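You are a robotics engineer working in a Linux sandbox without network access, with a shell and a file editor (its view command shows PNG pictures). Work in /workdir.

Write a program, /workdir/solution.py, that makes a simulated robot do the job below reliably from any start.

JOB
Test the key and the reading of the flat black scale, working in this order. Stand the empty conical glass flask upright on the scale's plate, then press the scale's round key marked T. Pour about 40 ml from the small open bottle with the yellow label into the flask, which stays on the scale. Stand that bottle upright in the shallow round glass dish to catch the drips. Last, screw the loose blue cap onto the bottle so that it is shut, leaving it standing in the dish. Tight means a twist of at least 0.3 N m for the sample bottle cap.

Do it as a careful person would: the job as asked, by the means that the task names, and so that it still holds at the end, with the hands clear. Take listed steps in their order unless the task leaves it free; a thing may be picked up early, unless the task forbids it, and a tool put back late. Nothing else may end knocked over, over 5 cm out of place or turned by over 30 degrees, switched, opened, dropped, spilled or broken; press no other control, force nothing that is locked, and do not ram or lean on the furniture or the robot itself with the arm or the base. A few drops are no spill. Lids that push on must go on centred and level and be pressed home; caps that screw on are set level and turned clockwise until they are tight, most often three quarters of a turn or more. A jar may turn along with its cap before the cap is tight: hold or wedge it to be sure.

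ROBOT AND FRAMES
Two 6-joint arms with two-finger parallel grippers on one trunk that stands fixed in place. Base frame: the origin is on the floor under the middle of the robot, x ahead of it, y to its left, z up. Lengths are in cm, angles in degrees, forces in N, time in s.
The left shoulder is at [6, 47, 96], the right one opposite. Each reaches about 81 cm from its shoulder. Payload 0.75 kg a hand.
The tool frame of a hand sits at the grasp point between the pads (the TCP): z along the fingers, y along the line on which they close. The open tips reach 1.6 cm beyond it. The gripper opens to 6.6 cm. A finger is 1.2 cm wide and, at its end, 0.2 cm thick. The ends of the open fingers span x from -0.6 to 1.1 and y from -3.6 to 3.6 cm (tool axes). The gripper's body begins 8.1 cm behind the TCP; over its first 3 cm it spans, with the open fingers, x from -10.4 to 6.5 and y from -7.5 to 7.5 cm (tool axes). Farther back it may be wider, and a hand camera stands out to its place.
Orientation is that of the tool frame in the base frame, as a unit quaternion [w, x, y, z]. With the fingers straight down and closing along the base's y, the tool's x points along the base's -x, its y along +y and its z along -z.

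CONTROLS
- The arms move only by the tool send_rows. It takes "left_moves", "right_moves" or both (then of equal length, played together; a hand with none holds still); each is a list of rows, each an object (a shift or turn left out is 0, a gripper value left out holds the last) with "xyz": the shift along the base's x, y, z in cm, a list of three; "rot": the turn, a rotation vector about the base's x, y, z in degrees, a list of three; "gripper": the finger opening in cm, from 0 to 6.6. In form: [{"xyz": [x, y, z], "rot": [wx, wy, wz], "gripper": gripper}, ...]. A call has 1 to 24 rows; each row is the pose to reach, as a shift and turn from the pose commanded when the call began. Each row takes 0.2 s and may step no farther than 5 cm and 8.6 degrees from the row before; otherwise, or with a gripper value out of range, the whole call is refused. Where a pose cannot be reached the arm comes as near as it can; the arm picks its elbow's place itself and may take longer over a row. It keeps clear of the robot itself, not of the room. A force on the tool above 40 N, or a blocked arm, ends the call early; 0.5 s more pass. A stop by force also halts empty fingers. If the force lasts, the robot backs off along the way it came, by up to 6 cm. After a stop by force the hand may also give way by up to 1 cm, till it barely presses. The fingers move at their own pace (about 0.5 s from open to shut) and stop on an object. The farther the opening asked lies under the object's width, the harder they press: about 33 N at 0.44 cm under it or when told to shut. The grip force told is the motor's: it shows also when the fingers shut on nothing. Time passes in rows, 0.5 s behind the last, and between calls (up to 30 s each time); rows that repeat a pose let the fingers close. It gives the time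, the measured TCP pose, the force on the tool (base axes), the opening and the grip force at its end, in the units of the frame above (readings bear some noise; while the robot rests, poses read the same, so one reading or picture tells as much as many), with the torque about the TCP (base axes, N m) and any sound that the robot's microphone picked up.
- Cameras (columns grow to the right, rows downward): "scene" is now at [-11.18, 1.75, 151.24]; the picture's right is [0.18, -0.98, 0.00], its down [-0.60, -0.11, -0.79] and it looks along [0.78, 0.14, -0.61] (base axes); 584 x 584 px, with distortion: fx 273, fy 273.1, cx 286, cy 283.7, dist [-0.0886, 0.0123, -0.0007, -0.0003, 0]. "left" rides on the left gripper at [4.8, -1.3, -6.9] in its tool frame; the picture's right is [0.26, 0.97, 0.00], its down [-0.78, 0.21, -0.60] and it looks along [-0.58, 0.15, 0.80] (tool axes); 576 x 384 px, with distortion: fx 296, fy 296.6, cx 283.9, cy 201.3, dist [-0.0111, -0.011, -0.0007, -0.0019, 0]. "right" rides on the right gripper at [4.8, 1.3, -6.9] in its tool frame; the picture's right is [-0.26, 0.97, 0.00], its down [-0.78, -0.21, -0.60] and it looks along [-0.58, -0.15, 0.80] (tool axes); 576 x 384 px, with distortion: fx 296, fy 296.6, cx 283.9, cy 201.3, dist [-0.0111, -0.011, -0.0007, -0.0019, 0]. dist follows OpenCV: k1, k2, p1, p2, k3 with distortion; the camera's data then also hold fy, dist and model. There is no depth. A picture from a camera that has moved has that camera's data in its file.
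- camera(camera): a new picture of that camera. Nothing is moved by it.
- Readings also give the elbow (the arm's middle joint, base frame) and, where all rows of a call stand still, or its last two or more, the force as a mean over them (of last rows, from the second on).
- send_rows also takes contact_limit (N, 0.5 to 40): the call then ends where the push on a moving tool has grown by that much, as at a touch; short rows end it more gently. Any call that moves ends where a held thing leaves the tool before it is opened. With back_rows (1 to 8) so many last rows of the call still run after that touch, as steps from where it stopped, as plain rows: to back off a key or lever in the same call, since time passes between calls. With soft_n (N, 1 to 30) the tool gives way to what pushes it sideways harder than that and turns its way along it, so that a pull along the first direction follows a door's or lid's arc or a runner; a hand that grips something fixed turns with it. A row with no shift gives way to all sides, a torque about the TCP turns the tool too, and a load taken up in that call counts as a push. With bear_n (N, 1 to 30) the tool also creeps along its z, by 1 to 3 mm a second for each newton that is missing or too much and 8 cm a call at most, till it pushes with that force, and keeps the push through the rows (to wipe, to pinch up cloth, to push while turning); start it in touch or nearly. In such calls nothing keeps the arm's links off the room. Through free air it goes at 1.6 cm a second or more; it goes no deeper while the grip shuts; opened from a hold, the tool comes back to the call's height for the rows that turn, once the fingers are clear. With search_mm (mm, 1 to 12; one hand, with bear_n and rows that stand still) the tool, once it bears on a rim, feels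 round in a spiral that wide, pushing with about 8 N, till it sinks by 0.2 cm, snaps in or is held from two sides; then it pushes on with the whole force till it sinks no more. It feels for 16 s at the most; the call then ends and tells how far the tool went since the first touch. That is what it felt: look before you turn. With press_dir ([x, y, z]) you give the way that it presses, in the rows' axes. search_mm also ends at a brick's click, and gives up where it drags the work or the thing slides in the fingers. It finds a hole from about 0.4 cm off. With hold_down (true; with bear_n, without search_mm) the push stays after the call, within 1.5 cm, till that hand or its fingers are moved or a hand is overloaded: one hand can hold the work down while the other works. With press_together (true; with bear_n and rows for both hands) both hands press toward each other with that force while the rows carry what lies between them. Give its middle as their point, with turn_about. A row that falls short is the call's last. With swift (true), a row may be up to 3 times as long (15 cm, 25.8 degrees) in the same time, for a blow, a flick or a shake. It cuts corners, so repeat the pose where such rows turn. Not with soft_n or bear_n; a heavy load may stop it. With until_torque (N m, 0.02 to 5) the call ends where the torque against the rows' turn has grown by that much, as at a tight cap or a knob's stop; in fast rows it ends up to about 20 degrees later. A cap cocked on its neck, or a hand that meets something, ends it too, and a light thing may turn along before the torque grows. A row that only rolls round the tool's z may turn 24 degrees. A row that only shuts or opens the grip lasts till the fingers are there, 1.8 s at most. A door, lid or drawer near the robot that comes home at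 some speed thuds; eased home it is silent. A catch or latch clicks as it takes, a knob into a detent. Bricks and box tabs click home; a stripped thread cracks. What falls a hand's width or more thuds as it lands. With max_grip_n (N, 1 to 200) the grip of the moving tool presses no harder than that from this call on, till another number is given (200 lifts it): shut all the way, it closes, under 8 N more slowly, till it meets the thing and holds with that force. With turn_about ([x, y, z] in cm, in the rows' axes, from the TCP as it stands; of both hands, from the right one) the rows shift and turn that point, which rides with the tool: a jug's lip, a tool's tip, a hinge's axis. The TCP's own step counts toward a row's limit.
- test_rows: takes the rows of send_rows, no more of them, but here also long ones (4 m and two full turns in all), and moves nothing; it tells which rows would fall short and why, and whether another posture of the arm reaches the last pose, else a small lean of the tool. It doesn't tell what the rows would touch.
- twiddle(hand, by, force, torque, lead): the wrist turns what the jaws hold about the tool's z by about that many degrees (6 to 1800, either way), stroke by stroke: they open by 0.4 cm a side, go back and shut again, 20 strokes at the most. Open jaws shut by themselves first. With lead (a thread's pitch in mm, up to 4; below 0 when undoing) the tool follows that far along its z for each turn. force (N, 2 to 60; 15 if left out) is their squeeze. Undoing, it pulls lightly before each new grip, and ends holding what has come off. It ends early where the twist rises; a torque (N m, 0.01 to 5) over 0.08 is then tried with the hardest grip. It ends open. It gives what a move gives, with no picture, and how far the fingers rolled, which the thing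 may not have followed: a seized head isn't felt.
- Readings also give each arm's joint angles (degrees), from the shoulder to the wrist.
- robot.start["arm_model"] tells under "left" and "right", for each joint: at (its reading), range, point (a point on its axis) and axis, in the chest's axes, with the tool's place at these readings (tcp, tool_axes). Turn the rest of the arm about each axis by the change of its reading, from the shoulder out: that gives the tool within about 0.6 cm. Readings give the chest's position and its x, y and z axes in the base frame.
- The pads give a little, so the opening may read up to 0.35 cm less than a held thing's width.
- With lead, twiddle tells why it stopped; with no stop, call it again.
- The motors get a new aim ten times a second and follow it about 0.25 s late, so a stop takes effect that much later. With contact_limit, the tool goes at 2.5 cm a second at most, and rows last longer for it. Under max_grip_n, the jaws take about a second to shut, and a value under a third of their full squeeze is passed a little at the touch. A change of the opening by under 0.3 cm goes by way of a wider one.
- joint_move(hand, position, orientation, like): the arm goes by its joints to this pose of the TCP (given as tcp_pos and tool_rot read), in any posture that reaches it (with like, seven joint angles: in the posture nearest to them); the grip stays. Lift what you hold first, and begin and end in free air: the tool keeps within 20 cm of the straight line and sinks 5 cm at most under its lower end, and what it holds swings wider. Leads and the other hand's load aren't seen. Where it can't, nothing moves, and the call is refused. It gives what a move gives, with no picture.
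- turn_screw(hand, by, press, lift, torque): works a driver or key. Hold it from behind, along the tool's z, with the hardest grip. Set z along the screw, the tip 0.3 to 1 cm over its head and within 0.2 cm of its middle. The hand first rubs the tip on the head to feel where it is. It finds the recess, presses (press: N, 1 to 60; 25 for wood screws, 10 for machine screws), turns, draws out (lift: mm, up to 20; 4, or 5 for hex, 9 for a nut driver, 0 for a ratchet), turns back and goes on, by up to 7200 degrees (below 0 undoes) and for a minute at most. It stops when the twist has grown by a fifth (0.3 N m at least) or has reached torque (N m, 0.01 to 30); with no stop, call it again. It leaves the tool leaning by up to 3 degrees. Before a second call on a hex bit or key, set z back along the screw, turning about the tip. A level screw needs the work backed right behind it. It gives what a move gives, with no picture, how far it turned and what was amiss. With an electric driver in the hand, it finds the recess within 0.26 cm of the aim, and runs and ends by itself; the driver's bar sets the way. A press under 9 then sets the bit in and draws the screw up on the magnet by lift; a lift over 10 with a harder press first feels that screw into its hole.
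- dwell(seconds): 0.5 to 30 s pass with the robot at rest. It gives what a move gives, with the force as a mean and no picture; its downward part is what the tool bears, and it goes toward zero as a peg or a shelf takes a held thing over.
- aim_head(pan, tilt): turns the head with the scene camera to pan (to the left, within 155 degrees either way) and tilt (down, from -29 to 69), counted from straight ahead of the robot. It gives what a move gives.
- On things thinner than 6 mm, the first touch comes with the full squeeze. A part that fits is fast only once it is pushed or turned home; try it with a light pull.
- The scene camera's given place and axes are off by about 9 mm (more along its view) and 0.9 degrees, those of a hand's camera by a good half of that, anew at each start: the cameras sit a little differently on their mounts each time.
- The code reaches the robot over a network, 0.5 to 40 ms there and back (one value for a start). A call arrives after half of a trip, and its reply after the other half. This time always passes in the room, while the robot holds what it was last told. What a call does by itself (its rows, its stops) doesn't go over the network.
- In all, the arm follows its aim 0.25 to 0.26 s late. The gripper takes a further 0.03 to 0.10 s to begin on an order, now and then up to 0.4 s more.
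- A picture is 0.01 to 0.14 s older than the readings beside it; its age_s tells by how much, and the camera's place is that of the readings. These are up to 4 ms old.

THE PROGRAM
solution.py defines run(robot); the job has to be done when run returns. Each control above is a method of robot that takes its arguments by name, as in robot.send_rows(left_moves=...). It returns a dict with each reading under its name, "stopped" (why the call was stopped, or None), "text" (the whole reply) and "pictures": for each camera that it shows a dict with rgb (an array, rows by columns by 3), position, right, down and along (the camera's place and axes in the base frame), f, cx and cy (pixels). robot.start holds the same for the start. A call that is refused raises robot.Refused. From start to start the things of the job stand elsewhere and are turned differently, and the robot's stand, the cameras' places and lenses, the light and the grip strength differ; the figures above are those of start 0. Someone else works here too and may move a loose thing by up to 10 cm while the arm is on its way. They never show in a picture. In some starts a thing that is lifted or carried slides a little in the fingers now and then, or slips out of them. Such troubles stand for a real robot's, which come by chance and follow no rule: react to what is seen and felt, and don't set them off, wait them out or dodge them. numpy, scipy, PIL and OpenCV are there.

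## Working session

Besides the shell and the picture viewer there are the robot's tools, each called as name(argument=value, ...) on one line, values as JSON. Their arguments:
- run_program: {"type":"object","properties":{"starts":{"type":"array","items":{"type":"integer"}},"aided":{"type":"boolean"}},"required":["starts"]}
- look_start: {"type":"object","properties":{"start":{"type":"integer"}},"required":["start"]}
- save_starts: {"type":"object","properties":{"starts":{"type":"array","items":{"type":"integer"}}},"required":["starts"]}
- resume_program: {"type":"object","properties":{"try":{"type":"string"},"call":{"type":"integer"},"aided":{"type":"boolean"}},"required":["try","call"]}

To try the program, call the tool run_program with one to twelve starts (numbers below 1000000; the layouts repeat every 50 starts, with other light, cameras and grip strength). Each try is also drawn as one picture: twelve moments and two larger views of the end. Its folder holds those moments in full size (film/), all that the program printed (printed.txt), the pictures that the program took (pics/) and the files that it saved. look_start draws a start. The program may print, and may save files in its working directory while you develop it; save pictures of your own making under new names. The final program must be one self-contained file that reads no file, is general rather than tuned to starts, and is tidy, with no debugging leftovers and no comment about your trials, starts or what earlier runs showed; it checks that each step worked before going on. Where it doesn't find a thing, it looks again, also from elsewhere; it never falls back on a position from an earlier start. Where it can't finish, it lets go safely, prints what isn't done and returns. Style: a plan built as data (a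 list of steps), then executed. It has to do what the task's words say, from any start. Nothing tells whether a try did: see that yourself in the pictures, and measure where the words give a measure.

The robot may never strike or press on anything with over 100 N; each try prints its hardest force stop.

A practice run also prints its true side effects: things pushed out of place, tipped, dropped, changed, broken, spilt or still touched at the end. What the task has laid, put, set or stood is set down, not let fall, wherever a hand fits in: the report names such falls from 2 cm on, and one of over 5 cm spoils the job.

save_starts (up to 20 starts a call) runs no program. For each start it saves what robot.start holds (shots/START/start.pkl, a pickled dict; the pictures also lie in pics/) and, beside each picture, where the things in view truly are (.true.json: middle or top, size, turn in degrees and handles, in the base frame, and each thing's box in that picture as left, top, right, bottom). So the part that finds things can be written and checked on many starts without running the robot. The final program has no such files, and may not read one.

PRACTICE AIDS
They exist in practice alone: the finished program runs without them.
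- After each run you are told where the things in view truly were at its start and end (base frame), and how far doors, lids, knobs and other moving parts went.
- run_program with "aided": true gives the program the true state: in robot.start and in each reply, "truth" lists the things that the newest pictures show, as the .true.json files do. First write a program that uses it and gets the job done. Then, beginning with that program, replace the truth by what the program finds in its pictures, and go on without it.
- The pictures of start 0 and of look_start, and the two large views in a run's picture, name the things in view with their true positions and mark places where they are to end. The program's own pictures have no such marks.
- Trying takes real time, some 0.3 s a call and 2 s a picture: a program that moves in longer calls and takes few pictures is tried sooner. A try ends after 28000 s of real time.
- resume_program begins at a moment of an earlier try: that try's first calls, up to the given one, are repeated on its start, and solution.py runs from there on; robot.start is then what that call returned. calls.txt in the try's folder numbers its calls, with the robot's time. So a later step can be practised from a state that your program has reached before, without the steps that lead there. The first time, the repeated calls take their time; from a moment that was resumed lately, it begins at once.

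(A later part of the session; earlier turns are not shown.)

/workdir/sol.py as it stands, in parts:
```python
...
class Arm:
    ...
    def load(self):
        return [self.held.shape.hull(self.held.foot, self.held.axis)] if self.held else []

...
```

```bash
cd /workdir && cat dry.py res.py rp.py sh.py lay.py; ls runs | tail -30; cat runs/027_start35/notes.txt | cut -c1-190
```

```text
"""kinematic dry run over the seen layouts: perfect arm, perfect sight"""
from rp import *
from lay import layout
import sol,traceback
from sol import *
start=pickle.load(open('shots/0/start.pkl','rb'))
def dry(s,seed=0,verbose=False):
    l=layout(s); rng=np.random.default_rng(seed*100+s); out=[]; S=dict(n=0,rows=0,minroom=(9,),q3=99,q5=99,low=(9,))
    rb=Fake(); rb.start=dict(start); rb.camera=lambda camera:dict(pictures=start['pictures']); rb.dwell=lambda seconds:{}
    b=Bench(rb); sol.note=lambda *a,**k: out.append(' '.join('%.1f'%x if isinstance(x,float) else str(x) for x in a)) if a[0] in('spot','TROUBLE') or a[0]=='room' and 0<a[3]<1.1 else None
    class A(Arm):
        q=None; op=6.6; floor=None
        def joints(s): return Arm.joints(s) if s.q is None else s.q.copy()
        def read(s,n): return s.op if n=='opening' else Arm.read(s,n)
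        def grip(s,o):
            s.op=o
            if o==0:
                p=s.pose()[0]
                for sh,f in b.feet.items():
                    if sh is not DISH and norm(level(f-p))<2 and p[2]<f[2]+sh.height+.5: s.op=3.2 if sh is FLASK else 5.2
            return s.op
        def look(s,at_load=False): return None
        def send(s,rows,**k): return dict(stopped=None)
        def glide(s,goal,speed=1,**k):
            Arm.glide(s,goal,speed); S['n']+=1; tag=[f.name for f in traceback.extract_stack() if f.filename.endswith('sol.py')]
            for q in np.linspace(s.joints(),goal,6):
                S['q3']=min(S['q3'],q[2]); S['q5']=min(S['q5'],q[4]); S['low']=min(S['low'],(round(s.body(q)[:len(HAND_BODY),2].min(),1),tag[0]))
                if 'go' in tag or tag[0] in('calibrate','pour') and tag[1]=='move': S['minroom']=min(S['minroom'],(round(b.room(s,q),1),*tag[:2],str(q.round())))
                if s.holds(BOTTLE) and 'tip' not in tag and tilt_of(s.load_pose(q)[1])>64.5: out.append('TILT'+str(tag))
            s.q=np.array(goal,float); return dict(stopped=None,heard='click')
    for h in('left','right'):
        a=b.arms[h]=A(b.link,h,l['O'],0); a.model[3:9]+=rng.normal(0,[.7,.3,.3,2,2,2])*(seed>0)
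        for height,pitch,yaw,roll in SCALE_VIEWS: a.move(a.viewpoint(np.array([-5,0,SCALE_TOP]),height,pitch,-a.side*yaw,-a.side*roll))
        list(b.sweep(a))
    b.feet={FLASK:l['flask'],BOTTLE:l['bottle'],DISH:l['dish'],CAP:np.array([-16.5,-5,0])}
    if l['flask'] is None or l['bottle'] is None: return print(s,'n/a')
    sol.locate=lambda shape,views,places:(places.mean(0),.5)
    def sd(arm,foot,yaw=0.):
        arm.upright(foot-1.2*UP,yaw)
        for up in(1.9,0): arm.move(arm.upright(foot+up*UP,yaw))
    b.lower=sd
    try:
        for st in(stand_flask,press_key,pour,stand_bottle,lay_cap,bring_near,tighten): st(b)
    except Exception as e: out.append('FAIL '+'/'.join(f.name for f in traceback.extract_tb(e.__traceback__)[1:])+' '+str(e))
    print(s,'n',S['n'],'q3 %.0f q5 %.0f'%(S['q3'],S['q5']),*S['minroom'],'low',*S['low'],'|',' | '.join(out).replace('np.float64',''),flush=True)
if __name__=='__main__':
    from multiprocessing import Pool
    seed=int(sys.argv[2]) if len(sys.argv)>2 else 0
    with Pool(8) as p: p.starmap(dry,[(s,seed) for s in eval(f'np.r_[{sys.argv[1]}]')])
import sys,pickle,base64,glob
from rp import *
r=Run(sys.argv[1]); n=int(sys.argv[2]); off=sum(1 for _ in open(f'runs/{sys.argv[1]}/calls.txt') if _[0].isdigit())-len(r.log); e=r.log[n-off-1]; b=r.log[min(n-off,len(r.log)-1)]['bench']
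open('state.py','w').write('''
import base64
def resumed(robot):
    st,b,th=pickle.loads(base64.b64decode(%r))
    for k,v in th.items(): TH.setdefault(k,v)
    bench=Bench(robot); SH={s.name:s for s in(FLASK,BOTTLE,DISH,CAP,COVERED,SHUT)}
    if 'clock' not in robot.start: bench.link.readings=st
    bench.feet={SH[k]:v for k,v in b['feet'].items()}; vars(bench).update(b['extra'])
    for h,d in b['arms'].items():
        a=Arm.__new__(Arm); a.drag=np.ones(6); vars(a).update(d); a.link=bench.link; a.held=a.held and Load(SH[a.held[0]],*a.held[1:]); ARMS[h]=bench.arms[h]=a
    return bench
'''%base64.b64encode(pickle.dumps((e['state'],b,e['th']))))
print(off,e['name'],e['tag'])
"""replay helpers"""
from dev import *
import sol,time,sys,os
F_,B_,D_,C_='conical flask','sample bottle','glass dish','sample bottle cap'
SH={s.name:s for s in(sol.FLASK,sol.BOTTLE,sol.DISH,sol.CAP,sol.COVERED,sol.SHUT)}; NAME={'flask':F_,'bottle':B_,'dish':D_,'cap':C_,'covered bottle':C_,'shut bottle':C_}; UP=sol.UP
class Fake:
    class Refused(Exception): pass
    def camera(s,camera): return s.cur
class Run:
    def __init__(s,name):
        d=glob.glob(f'runs/{name}')[0]; s.name=name; s.log=pickle.load(open(d+'/log.pkl','rb')); s.rb=Fake(); s.rb.start=pickle.load(open(d+'/start.pkl','rb'))
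        s.link=sol.Link(s.rb); th={t['name']:t for t in s.rb.start.get('truth',[])}
        s.bench=sol.find_bench(sol.View(s.rb.start['pictures']['scene'])) or (np.zeros(3),0)
        s.arm={h:sol.Arm(s.link,h,*s.bench) for h in('left','right')}
        for i,e in enumerate(s.log):
            th=dict(th); th.update({t['name']:t for t in e['r'].get('truth',[])}); e['th']=th; e['i']=i+1
        if th: s.O=np.array(th['bench scale pan']['top'])-sol.PAN
    def shots(s,h='',tag=''): return [e for e in s.log if e['name']=='camera' and e['args']['camera']!='scene' and h in e['args']['camera'] and tag in e['tag']+'$']
    def at(s,e,logged=True):
        s.link.readings=e['state']; s.rb.cur=e['r']
        for h,m in e['models'].items():
            if logged: s.arm[h].model=m
            x=e.get('bench') and e['bench']['arms'][h]['held']; s.arm[h].held=sol.Load(SH[x[0]],*x[1:]) if x else None
    def view(s,e,logged=True,at_load=False): s.at(e,logged); return s.arm[e['args']['camera']].look(at_load)
    def T(s,e,n): return np.array(e['th'][n]['centre'])-s.O
    def foot(s,e,S): return s.T(e,NAME[S.name])-S.height/2*UP
def runs(p): return sorted((os.path.basename(d) for d in glob.glob(f'runs/{p}')),key=lambda n:(n[:3],int(n.split('start')[1])))
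def label(im,t): cv2.putText(im,str(t),(5,15),0,.5,(255,0,0),1); return im
import sys
from dev import *
# sh.py run cols scale [cam] [idx...]
L=pickle.load(open(glob.glob(f'runs/{sys.argv[1]}/log.pkl')[0],'rb')); k=float(sys.argv[3])
E=[e for e in L if e['name']=='camera' and (len(sys.argv)<5 or e['args']['camera'][0] in sys.argv[4])]
idx=eval(f'np.r_[{sys.argv[5]}]') if len(sys.argv)>5 else range(len(E)); ims=[]
for i in idx:
    if i>=len(E): break
    e=E[i]; im=cv2.resize(e['r']['pictures'][e['args']['camera']]['rgb'],None,fx=k,fy=k,interpolation=cv2.INTER_AREA if k<1 else cv2.INTER_CUBIC)
    cv2.putText(im,f"{i} {e.get('tag','')}",(5,15),0,.5,(255,0,0),1); ims.append(im)
grid(ims,int(sys.argv[2])); print(len(E))
import json,numpy as np
def layout(s):
    th={}
    for c in ['scene','left','right']:
        for t in json.load(open(f'shots/{s}/pics/000_{c}.true.json'))['things']: th[t['name']]=t
    O=np.array(th['bench scale pan']['top'])-[1.8,0,1.8]
    g=lambda n:(np.array(th[n]['centre'])-O)*[1,1,0] if n in th else None
    return dict(O=O,flask=g('conical flask'),bottle=g('sample bottle'),dish=g('glass dish'),L=np.array([6,47,96])-O,R=np.array([6,-47,96])-O)
020_start12
020_start13
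020_start21
020_start26
020_start27
020_start33
020_start35
020_start37
021_start21
021_start37
021_start4
022_start1
022_start12
022_start21
022_start26
023_start21
024_start21
025_start21
026_start12
026_start21
026_start33
026_start35
026_start37
026_start4
027_start21
027_start35
027_start37
027_start4
028_start35
029_start35
0 0s STEP calibrate
19 43s sightings 7 [ 0.07 -0.66 -0.02  2.11  0.21  0.02 -2.28 -0.46 -0.21  0.14 -0.27 -0.36 -1.32 -0.09 -0.11]
19 43s STEP survey
25 51s   loc survey/spot bottle [  6.04 -24.66   0.  ] 0.38 err [ 0.04 -0.06 -0.03]
25 51s   loc survey/spot dish [ -7.38 -25.84   0.  ] 0.58 err [-0.28  0.06  0.05]
25 51s   loc survey/spot cap [-16.66  -5.16   0.  ] 0.53 err [-0.16 -0.16  0.05]
25 51s STEP calibrate
44 95s sightings 7 [-1.85 -0.45  0.11  1.87 -0.14 -0.21 -2.13  0.14 -0.65 -0.08  0.31  1.12 -0.39 -0.07 -0.09]
44 95s STEP survey
50 103s   loc survey/spot flask [-6.38 19.5   0.  ] 0.62 err [ 0.22 -0.1   0.05]
50 103s STEP stand_flask
53 107s   loc stand_flask/pick/take/find flask [-6.34 19.54  0.  ] 0.62 err [ 0.26 -0.06  0.05]
53 107s room left [14. 20. 12.] 2.11
55 110s   loc stand_flask/pick/take flask [-6.22 19.34  0.  ] 0.51 err [ 0.38 -0.26  0.05]
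55 110s   loc stand_flask/pick/take flask [-6.22 19.34  0.  ] 0.51 err [ 0.38 -0.26  0.05]
55 110s   loc stand_flask/pick/take flask [-6.34 19.58  0.  ] 0.60 err [ 0.26 -0.02  0.05]
59 121s   exact stand_flask/pick/take 1 [-0.03 -0.06 -0.08]
61 123s   held flask err [ 0.22  0.02 -0.05] tilt 0.44 0 op 3.35
63 125s   held flask err [ 0.19 -0.06 -0.03] tilt 0.15 1 op 3.35
63 125s room left [20] 1.50
68 136s   exact stand_flask/set_down/lower 3 [ 0.03 -0.01  0.12]
69 136s   held flask err [ 0.12 -0.12 -0.03] tilt 0.17 1 op 3.35
70 138s down 0.60 [-0.05  0.05  1.01] [-0.3  -1.92 -1.16 -0.11  0.3  -0.08]
71 138s   held flask err [ 0.11 -0.11 -0.13] tilt 1.05 1 op 3.35
78 152s   loc stand_flask/find flask [ 2.08 -0.42  1.8 ] 0.53 err [ 0.28 -0.42  0.05]
78 152s STEP press_key
82 158s   loc press_key/find flask [1.84 0.   1.8 ] 0.61 err [0.04 0.   0.05]
83 160s room right [65  0] 2.10
87 166s   exact press_key/go 4 [ 0.1  -0.    0.16]
88 168s   exact press_key/go 1 [-0.04  0.    0.01]
89 169s HEARD press_key click
89 169s key [0.01 0.05 0.03]
93 174s STEP pour
96 179s   loc pour/pick/take/find bottle [  5.92 -24.62   0.  ] 0.54 err [-0.08 -0.02 -0.03]
96 179s room right [ 40. -24.   3.] 1.89
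98 182s   loc pour/pick/take bottle [  5.84 -24.58   0.  ] 0.42 err [-0.16  0.02 -0.03]
98 182s   loc pour/pick/take bottle [  5.84 -24.58   0.  ] 0.42 err [-0.16  0.02 -0.03]
98 182s   loc pour/pick/take bottle [  5.88 -24.58   0.  ] 0.51 err [-0.12  0.02 -0.03]
104 192s   exact pour/pick/take 4 [-0.02 -0.   -0.11]
106 193s   held bottle err [-0.12  0.13 -0.02] tilt 0.31 0 op 5.52
108 195s   held bottle err [-0.18  0.1  -0.08] tilt 1.39 1 op 5.52
108 195s ready [  37.71   15.13   95.4  -111.4    17.     35.57]
113 209s   exact pour 4 [-0.01 -0.02 -0.03]
114 209s   held bottle err [-0.27  0.23  0.12] tilt 56.79 57 op 5.49
116 212s   held bottle err [-0.27  0.26  0.11] tilt 63.51 63 op 5.49
116 212s tip 63 [  38.43   15.05   95.59 -101.71   19.28   42.1 ] tilt 63.5 true 63 along -0.90 side 0.20 up 1.98
118 214s   held bottle err [-0.23  0.25  0.07] tilt 65.92 66 op 5.49
118 214s tip 66 [  38.69   15.04   95.6  -100.31   18.89   37.1 ] tilt 65.9 true 66 along -0.47 side 0.12 up 1.57
120 217s   held bottle err [-0.25  0.31  0.02] tilt 75.69 75 op 5.49
120 217s tip 76 [  38.51   15.01   95.54 -107.51   19.39   32.9 ] tilt 75.7 true 75 along -0.67 side 0.16 up 1.41
130 223s   held bottle err [-0.3   0.22 -0.01] tilt 81.39 81 op 5.49
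130 223s tip 81 [  38.48   14.91   95.45 -110.11   19.8    28.7 ] tilt 81.4 true 81 along -0.79 side 0.10 up 1.32
140 229s   held bottle err [-0.2   0.26  0.12] tilt 64.13 64 op 5.49
140 229s tip 64 [ 38.69  14.83  95.24 -97.31  18.89  36.2 ] tilt 64.1 true 64 along -0.53 side 0.17 up 1.93
142 232s STEP stand_bottle
145 238s   held bottle err [0.19 0.21 0.22] tilt 19.68 20 op 5.42
145 238s   loc stand_bottle/find dish [ -6.88 -25.92   0.  ] 0.57 err [ 0.22 -0.02  0.05]
145 238s room right [-24] 1.80
151 250s   exact stand_bottle/set_down/lower 4 [-0.05 -0.07  0.05]
152 250s   held bottle err [0.18 0.11 0.32] tilt 0.20 0 op 5.42
153 253s down 0.60 [0.35 0.12 0.85] [-0.16 -2.72 -2.66  0.01  0.19 -0.03]
154 253s   held bottle err [0.14 0.2  0.23] tilt 1.27 0 op 5.42
158 260s detour 1.13
162 267s   loc stand_bottle/find bottle [ -6.72 -25.92   0.4 ] 0.58 err [-0.02  0.08 -0.02]
162 267s   loc stand_bottle dish [ -7.26 -26.     0.  ] 0.43 err [-0.16 -0.1   0.05]
162 267s STEP lay_cap
166 275s   loc lay_cap/pick/take/find cap [-16.58  -4.92   0.  ] 0.53 err [-0.08  0.08  0.05]
166 275s room right [90.    0.    1.45] 1.77
168 277s   loc lay_cap/pick/take cap [-16.62  -5.     0.  ] 0.54 err [-0.12  0.    0.05]
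168 277s   loc lay_cap/pick/take cap [-16.62  -5.     0.  ] 0.54 err [-0.12  0.    0.05]
168 277s   loc lay_cap/pick/take cap [-16.62  -4.96   0.  ] 0.59 err [-0.12  0.04  0.05]
170 280s   exact lay_cap/pick/take 1 [0.04 0.04 0.01]
172 282s   held cap err [-0.1   0.02 -0.05] tilt 0.11 0 op 5.08
174 283s   held cap err [-0.1   0.05  0.05] tilt 0.80 1 op 5.08
176 286s   held cap err [-0.17 -0.1  -0.02] tilt 14.88 15 op 5.08
176 286s   loc lay_cap/find bottle [ -6.68 -25.96   0.4 ] 0.58 err [ 0.02  0.04 -0.02]
178 291s   exact lay_cap/set_down/lower 1 [ 0.01 -0.05  0.01]
179 291s   held cap err [-0.16 -0.01 -0.09] tilt 0.17 0 op 4.99
180 293s down 0.60 [0.16 0.07 0.79] [-0.05 -6.7  -6.44 -0.08  0.43 -0.  ]
181 293s   held cap err [-0.31 -0.09 -0.11] tilt 0.93 22 op 4.99
186 299s   loc lay_cap/find covered bottle [ -6.72 -26.04   0.4 ] 0.38 err [-0.42 -0.14 -0.4 ]
186 299s STEP bring_near
187 301s room left [15.  26.   4.4] 1.80
187 301s spot [-8. 14.  0.]
190 304s   loc bring_near/slide/take/find covered bottle [ -6.72 -26.04   0.4 ] 0.38 err [-0.42 -0.14 -0.4 ]
190 304s room right [ 40.  -24.    3.6] 1.66
192 307s   loc bring_near/slide/take covered bottle [ -3.4  -25.46   0.4 ] 0.31 err [ 2.9   0.44 -0.4 ]
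192 307s   loc bring_near/slide/take covered bottle [ -6.32 -25.8    0.4 ] 0.02 err [-0.02  0.1  -0.4 ]
192 307s TROUBLE the covered bottle is no longer where it was seen
192 307s STEP bring_near
193 310s room left [15.  26.   4.4] 1.80
193 310s spot [-8. 14.  0.]
196 313s   loc bring_near/slide/take/find covered bottle [ -6.68 -26.04   0.4 ] 0.39 err [-0.38 -0.14 -0.4 ]
196 313s room right [ 40.  -24.    3.6] 1.66
198 316s   loc bring_near/slide/take covered bottle [ -3.32 -25.46   0.4 ] 0.31 err [ 2.98  0.44 -0.4 ]
198 316s   loc bring_near/slide/take covered bottle [ -6.28 -25.84   0.4 ] 0.02 err [ 0.02  0.06 -0.4 ]
198 316s TROUBLE the covered bottle is no longer where it was seen
198 316s STEP bring_near
199 319s room left [15.  26.   4.4] 1.79
199 319s spot [-8. 14.  0.]
202 322s   loc bring_near/slide/take/find covered bottle [ -6.68 -26.04   0.4 ] 0.38 err [-0.38 -0.14 -0.4 ]
202 322s room right [ 40.  -24.    3.6] 1.66
204 325s   loc bring_near/slide/take covered bottle [ -3.28 -25.42   0.4 ] 0.32 err [ 3.02  0.48 -0.4 ]
204 325s   loc bring_near/slide/take covered bottle [ -6.28 -25.8    0.4 ] 0.01 err [ 0.02  0.1  -0.4 ]
204 325s TROUBLE the covered bottle is no longer where it was seen
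204 325s CRASH run:1054/bring_near:1036/slide:1020/take:788 Trouble('the covered bottle is no longer where it was seen')
```

```bash
cd /workdir && grep -n "held\|STOP\|TROUB\|down" runs/027_start21/notes.txt | cut -c1-170 | head; python3 - <<'E'
import pickle
L=pickle.load(open('runs/027_start35/log.pkl','rb'))
e=[e for e in L if e['name']=='camera'][-6]
for t in e['r']['truth']: print(t)
print(L[-2]['r']['text'][:900])
E
cat e14.py | head -30; ls runs | head -40 | tr '\n' ' '; tail -30 runs/018_start4/printed.txt | cut -c1-200
```

```text
18:62 119s   held flask err [ 0.26 -0.09  0.05] tilt 0.27 0 op 3.43
19:64 121s   held flask err [ 0.05 -0.14  2.22] tilt 0.10 3 op 3.56
21:70 134s   exact stand_flask/set_down/lower 4 [ 0.08 -0.05  0.51]
22:71 134s   held flask err [ 0.12 -0.31  2.27] tilt 0.74 2 op 3.56
23:72 136s down 0.60 [ 0.24 -0.13  2.92] [ 0.38 -5.87 -6.45  0.02  0.41  0.02]
24:73 136s   held flask err [ 0.36 -0.5   2.3 ] tilt 3.79 2 op 3.56
25:74 138s down 1.20 [-0.03  0.07  3.57] [ 0.38 -7.63 -7.84  0.25  0.34  0.2 ]
26:75 138s   held flask err [ 0.29 -0.37  2.26] tilt 3.43 3 op 3.56
27:76 140s down 1.80 [-0.01  0.01  4.09] [ 0.29 -8.65 -7.04  0.2   0.29  0.16]
28:77 140s   held flask err [ 0.34 -0.48  2.19] tilt 4.09 2 op 3.56
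{'name': 'conical flask', 'centre': [50.8, -10.0, 99.0], 'size': [8.4, 8.4, 14.5], 'yaw': 32.0, 'tilt': 0, 'foot_top_z': [91.8, 106.3]}
{'name': 'bench scale pan', 'top': [50.8, -10.0, 91.8], 'size': [14.6, 14.0], 'yaw': -90.0}
{'name': 'bench scale tare button', 'centre': [40.4, -15.5, 91.9], 'handles': [[40.4, -15.5, 92.1]], 'moves': 'slides', 'axis': [0.0, 0.0, -1.0], 'now': -0.0, 'shut_open': [0.0, 0.2]}
{'name': 'sample bottle', 'centre': [42.3, -36.0, 95.1], 'size': [5.6, 5.6, 9.4], 'yaw': 58.0, 'tilt': 0, 'foot_top_z': [90.4, 99.7]}
{'name': 'glass dish', 'centre': [41.9, -35.9, 90.7], 'size': [7.6, 7.6, 1.5], 'yaw': -95.0, 'tilt': 0, 'foot_top_z': [90.0, 91.5]}
{'name': 'sample bottle cap', 'centre': [42.7, -35.9, 99.9], 'size': [5.2, 5.2, 2.5], 'yaw': -111.0, 'tilt': 19, 'foot_top_z': [97.5, 102.2]}
{'name': 'hood light switch', 'centre': [50.9, 35.0, 130.0], 'moves': 'turns', 'axis': [0.0, 1.0, 0.0], 'pivot': [51.1, 35.0, 130.0], 'now': 14.0, 'shut_open': [-14.0, 14.0]}
{'name': 'fan switch', 'centre': [50.9, 35.0, 137.0], 'moves': 'turns', 'axis': [0.0, 1.0, 0.0], 'pivot': [51.1, 35.0, 137.0], 'now': 14.0, 'shut_open': [-14.0, 14.0]}
{'name': 'bench scale', 'centre': [49.0, -10.0, 90.9], 'size': [17.0, 22.0, 1.8], 'yaw': -90.0, 'tilt': 0, 'foot_top_z': [90.0, 91.8]}
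{'name': 'memory module', 'centre': [66.2, -24.5, 90.5], 'size': [13.3, 3.0, 0.2], 'yaw': -85.0, 'tilt': 0, 'foot_top_z': [90.4, 90.6]}
{'name': 'memory module', 'centre': [67.9, -52.8, 91.9], 'size': [13.3, 3.0, 0.3], 'yaw': -116.0, 'tilt': 90, 'foot_top_z': [90.4, 93.4]}
{'name': 'waste bottle cap', 'centre': [71.5, 11.5, 106.4], 'size': [5.2, 5.2, 2.5], 'yaw': -90.0, 'tilt': 0, 'foot_top_z': [105.1, 107.6]}
{'name': 'intake tray', 'centre': [69.5, -25.0, 91.6], 'size': [19.0, 12.4, 3.2], 'yaw': -86.0, 'tilt': 0, 'foot_top_z': [90.0, 93.2]}
{'name': 'memory module', 'centre': [69.6, -25.2, 90.5], 'size': [13.3, 3.2, 0.2], 'yaw': -87.0, 'tilt': 0, 'foot_top_z': [90.4, 90.6]}
{'name': 'memory module', 'centre': [68.5, -54.0, 91.9], 'size': [13.3, 3.0, 0.3], 'yaw': -116.0, 'tilt': 90, 'foot_top_z': [90.4, 93.4]}
{'name': 'memory module', 'centre': [68.8, -55.9, 93.3], 'size': [13.3, 3.0, 0.3], 'yaw': -116.0, 'tilt': 90, 'foot_top_z': [90.4, 96.3]}
clock: 325.1
left_tcp_pos: [34.69, 22.09, 112.38]
left_tool_rot: [0.174, 0.355, 0.917, -0.047]
left_wrist_force: [1.8, -1.3, -0.2]
left_mean force: [2.27, -1.96, 0.09]
left_torque: [-0.03, 0.02, 0.02]
left_opening: 6.57
left_gripper_force: 0.0
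left_joint angles: [42.1, -8.8, 0.0, 90.1, -2.2, 78.0, -0.2]
left_elbow: [7.0, 46.09, 126.61]
right_tcp_pos: [35.85, -36.59, 99.85]
right_tool_rot: [0.272, -0.007, 0.962, 0.02]
right_wrist_force: [11.2, 4.6, 4.4]
right_mean force: [11.76, 4.04, 3.94]
right_torque: [-0.13, 0.36, -0.14]
right_opening: 6.57
right_gripper_force: 0.0
right_joint angles: [26.2, -24.5, 0.0, 131.8, -16.1, 44.0, 34.1]
right_elbow: [-0.3, -50.09, 125.8]
right joints allow a turn about the tool's z of: [140.0, -210.0]
chest position: [-0.02, -0.01, 95.99]
chest axes: [[1.0, 0.0, 0.0], [0.0, 1.0, 0.0], [0.0, 0.0, 1.0]]
head pan, tilt: [-6.8, 37.5]
def main(robot):
    bench=resumed(robot); a=bench.arms['right']; c=np.array([-5,0,1.8])
    def rep(t):
        v=a.look(); E=scale_edges(v.place); s=span(4,.5); p0,R0=v.place,v.axes
        align(v,E,lattice(s,s,[0],[0],[0],span(6,3)),np.repeat([1.,3],3)); A=about_z(a.joints()[0])
        note(t,a.joints().round(0),v.info[0],rotation_vector(v.axes@R0.T)@A,(v.place-p0)@A,a.torques()[3:])
    for o in[(22,45,-24,-100),(25,25,-24,-160),(22,15,-24,-160),(22,5,-24,-160),(22,-5,-24,-160),(25,25,-24,-160),(22,5,-24,-160),(17,30,-24,-80),(22,15,-24,-120),(22,5,-16,-160),(22,5,-35,-160),(22,50,-24,0),(21,85,0,0)]:
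        try: q=a.viewpoint(c,*o)
        except Trouble: note('skip',o); continue
        a.move(q); rep(o); bench.link.call('dwell',seconds=3); rep('later')
002_start1 004_start0 005_start0 005_start12 005_start3 006_start37 007_start0 007_start4 008_start0 009_start37 010_start37 011_start0 011_start4 012_start4 013_start4 014_start4 015_start4 016_start4 017_start4 018_start12 019_start12 020_start0 020_start1 020_start12 020_start13 020_start21 020_start26 020_start27 020_start33 020_start35 020_start37 021_start21 021_start37 021_start4 022_start1 022_start12 022_start21 022_start26 023_start21 024_start21 tail: cannot open 'runs/018_start4/printed.txt' for reading: No such file or directory
```

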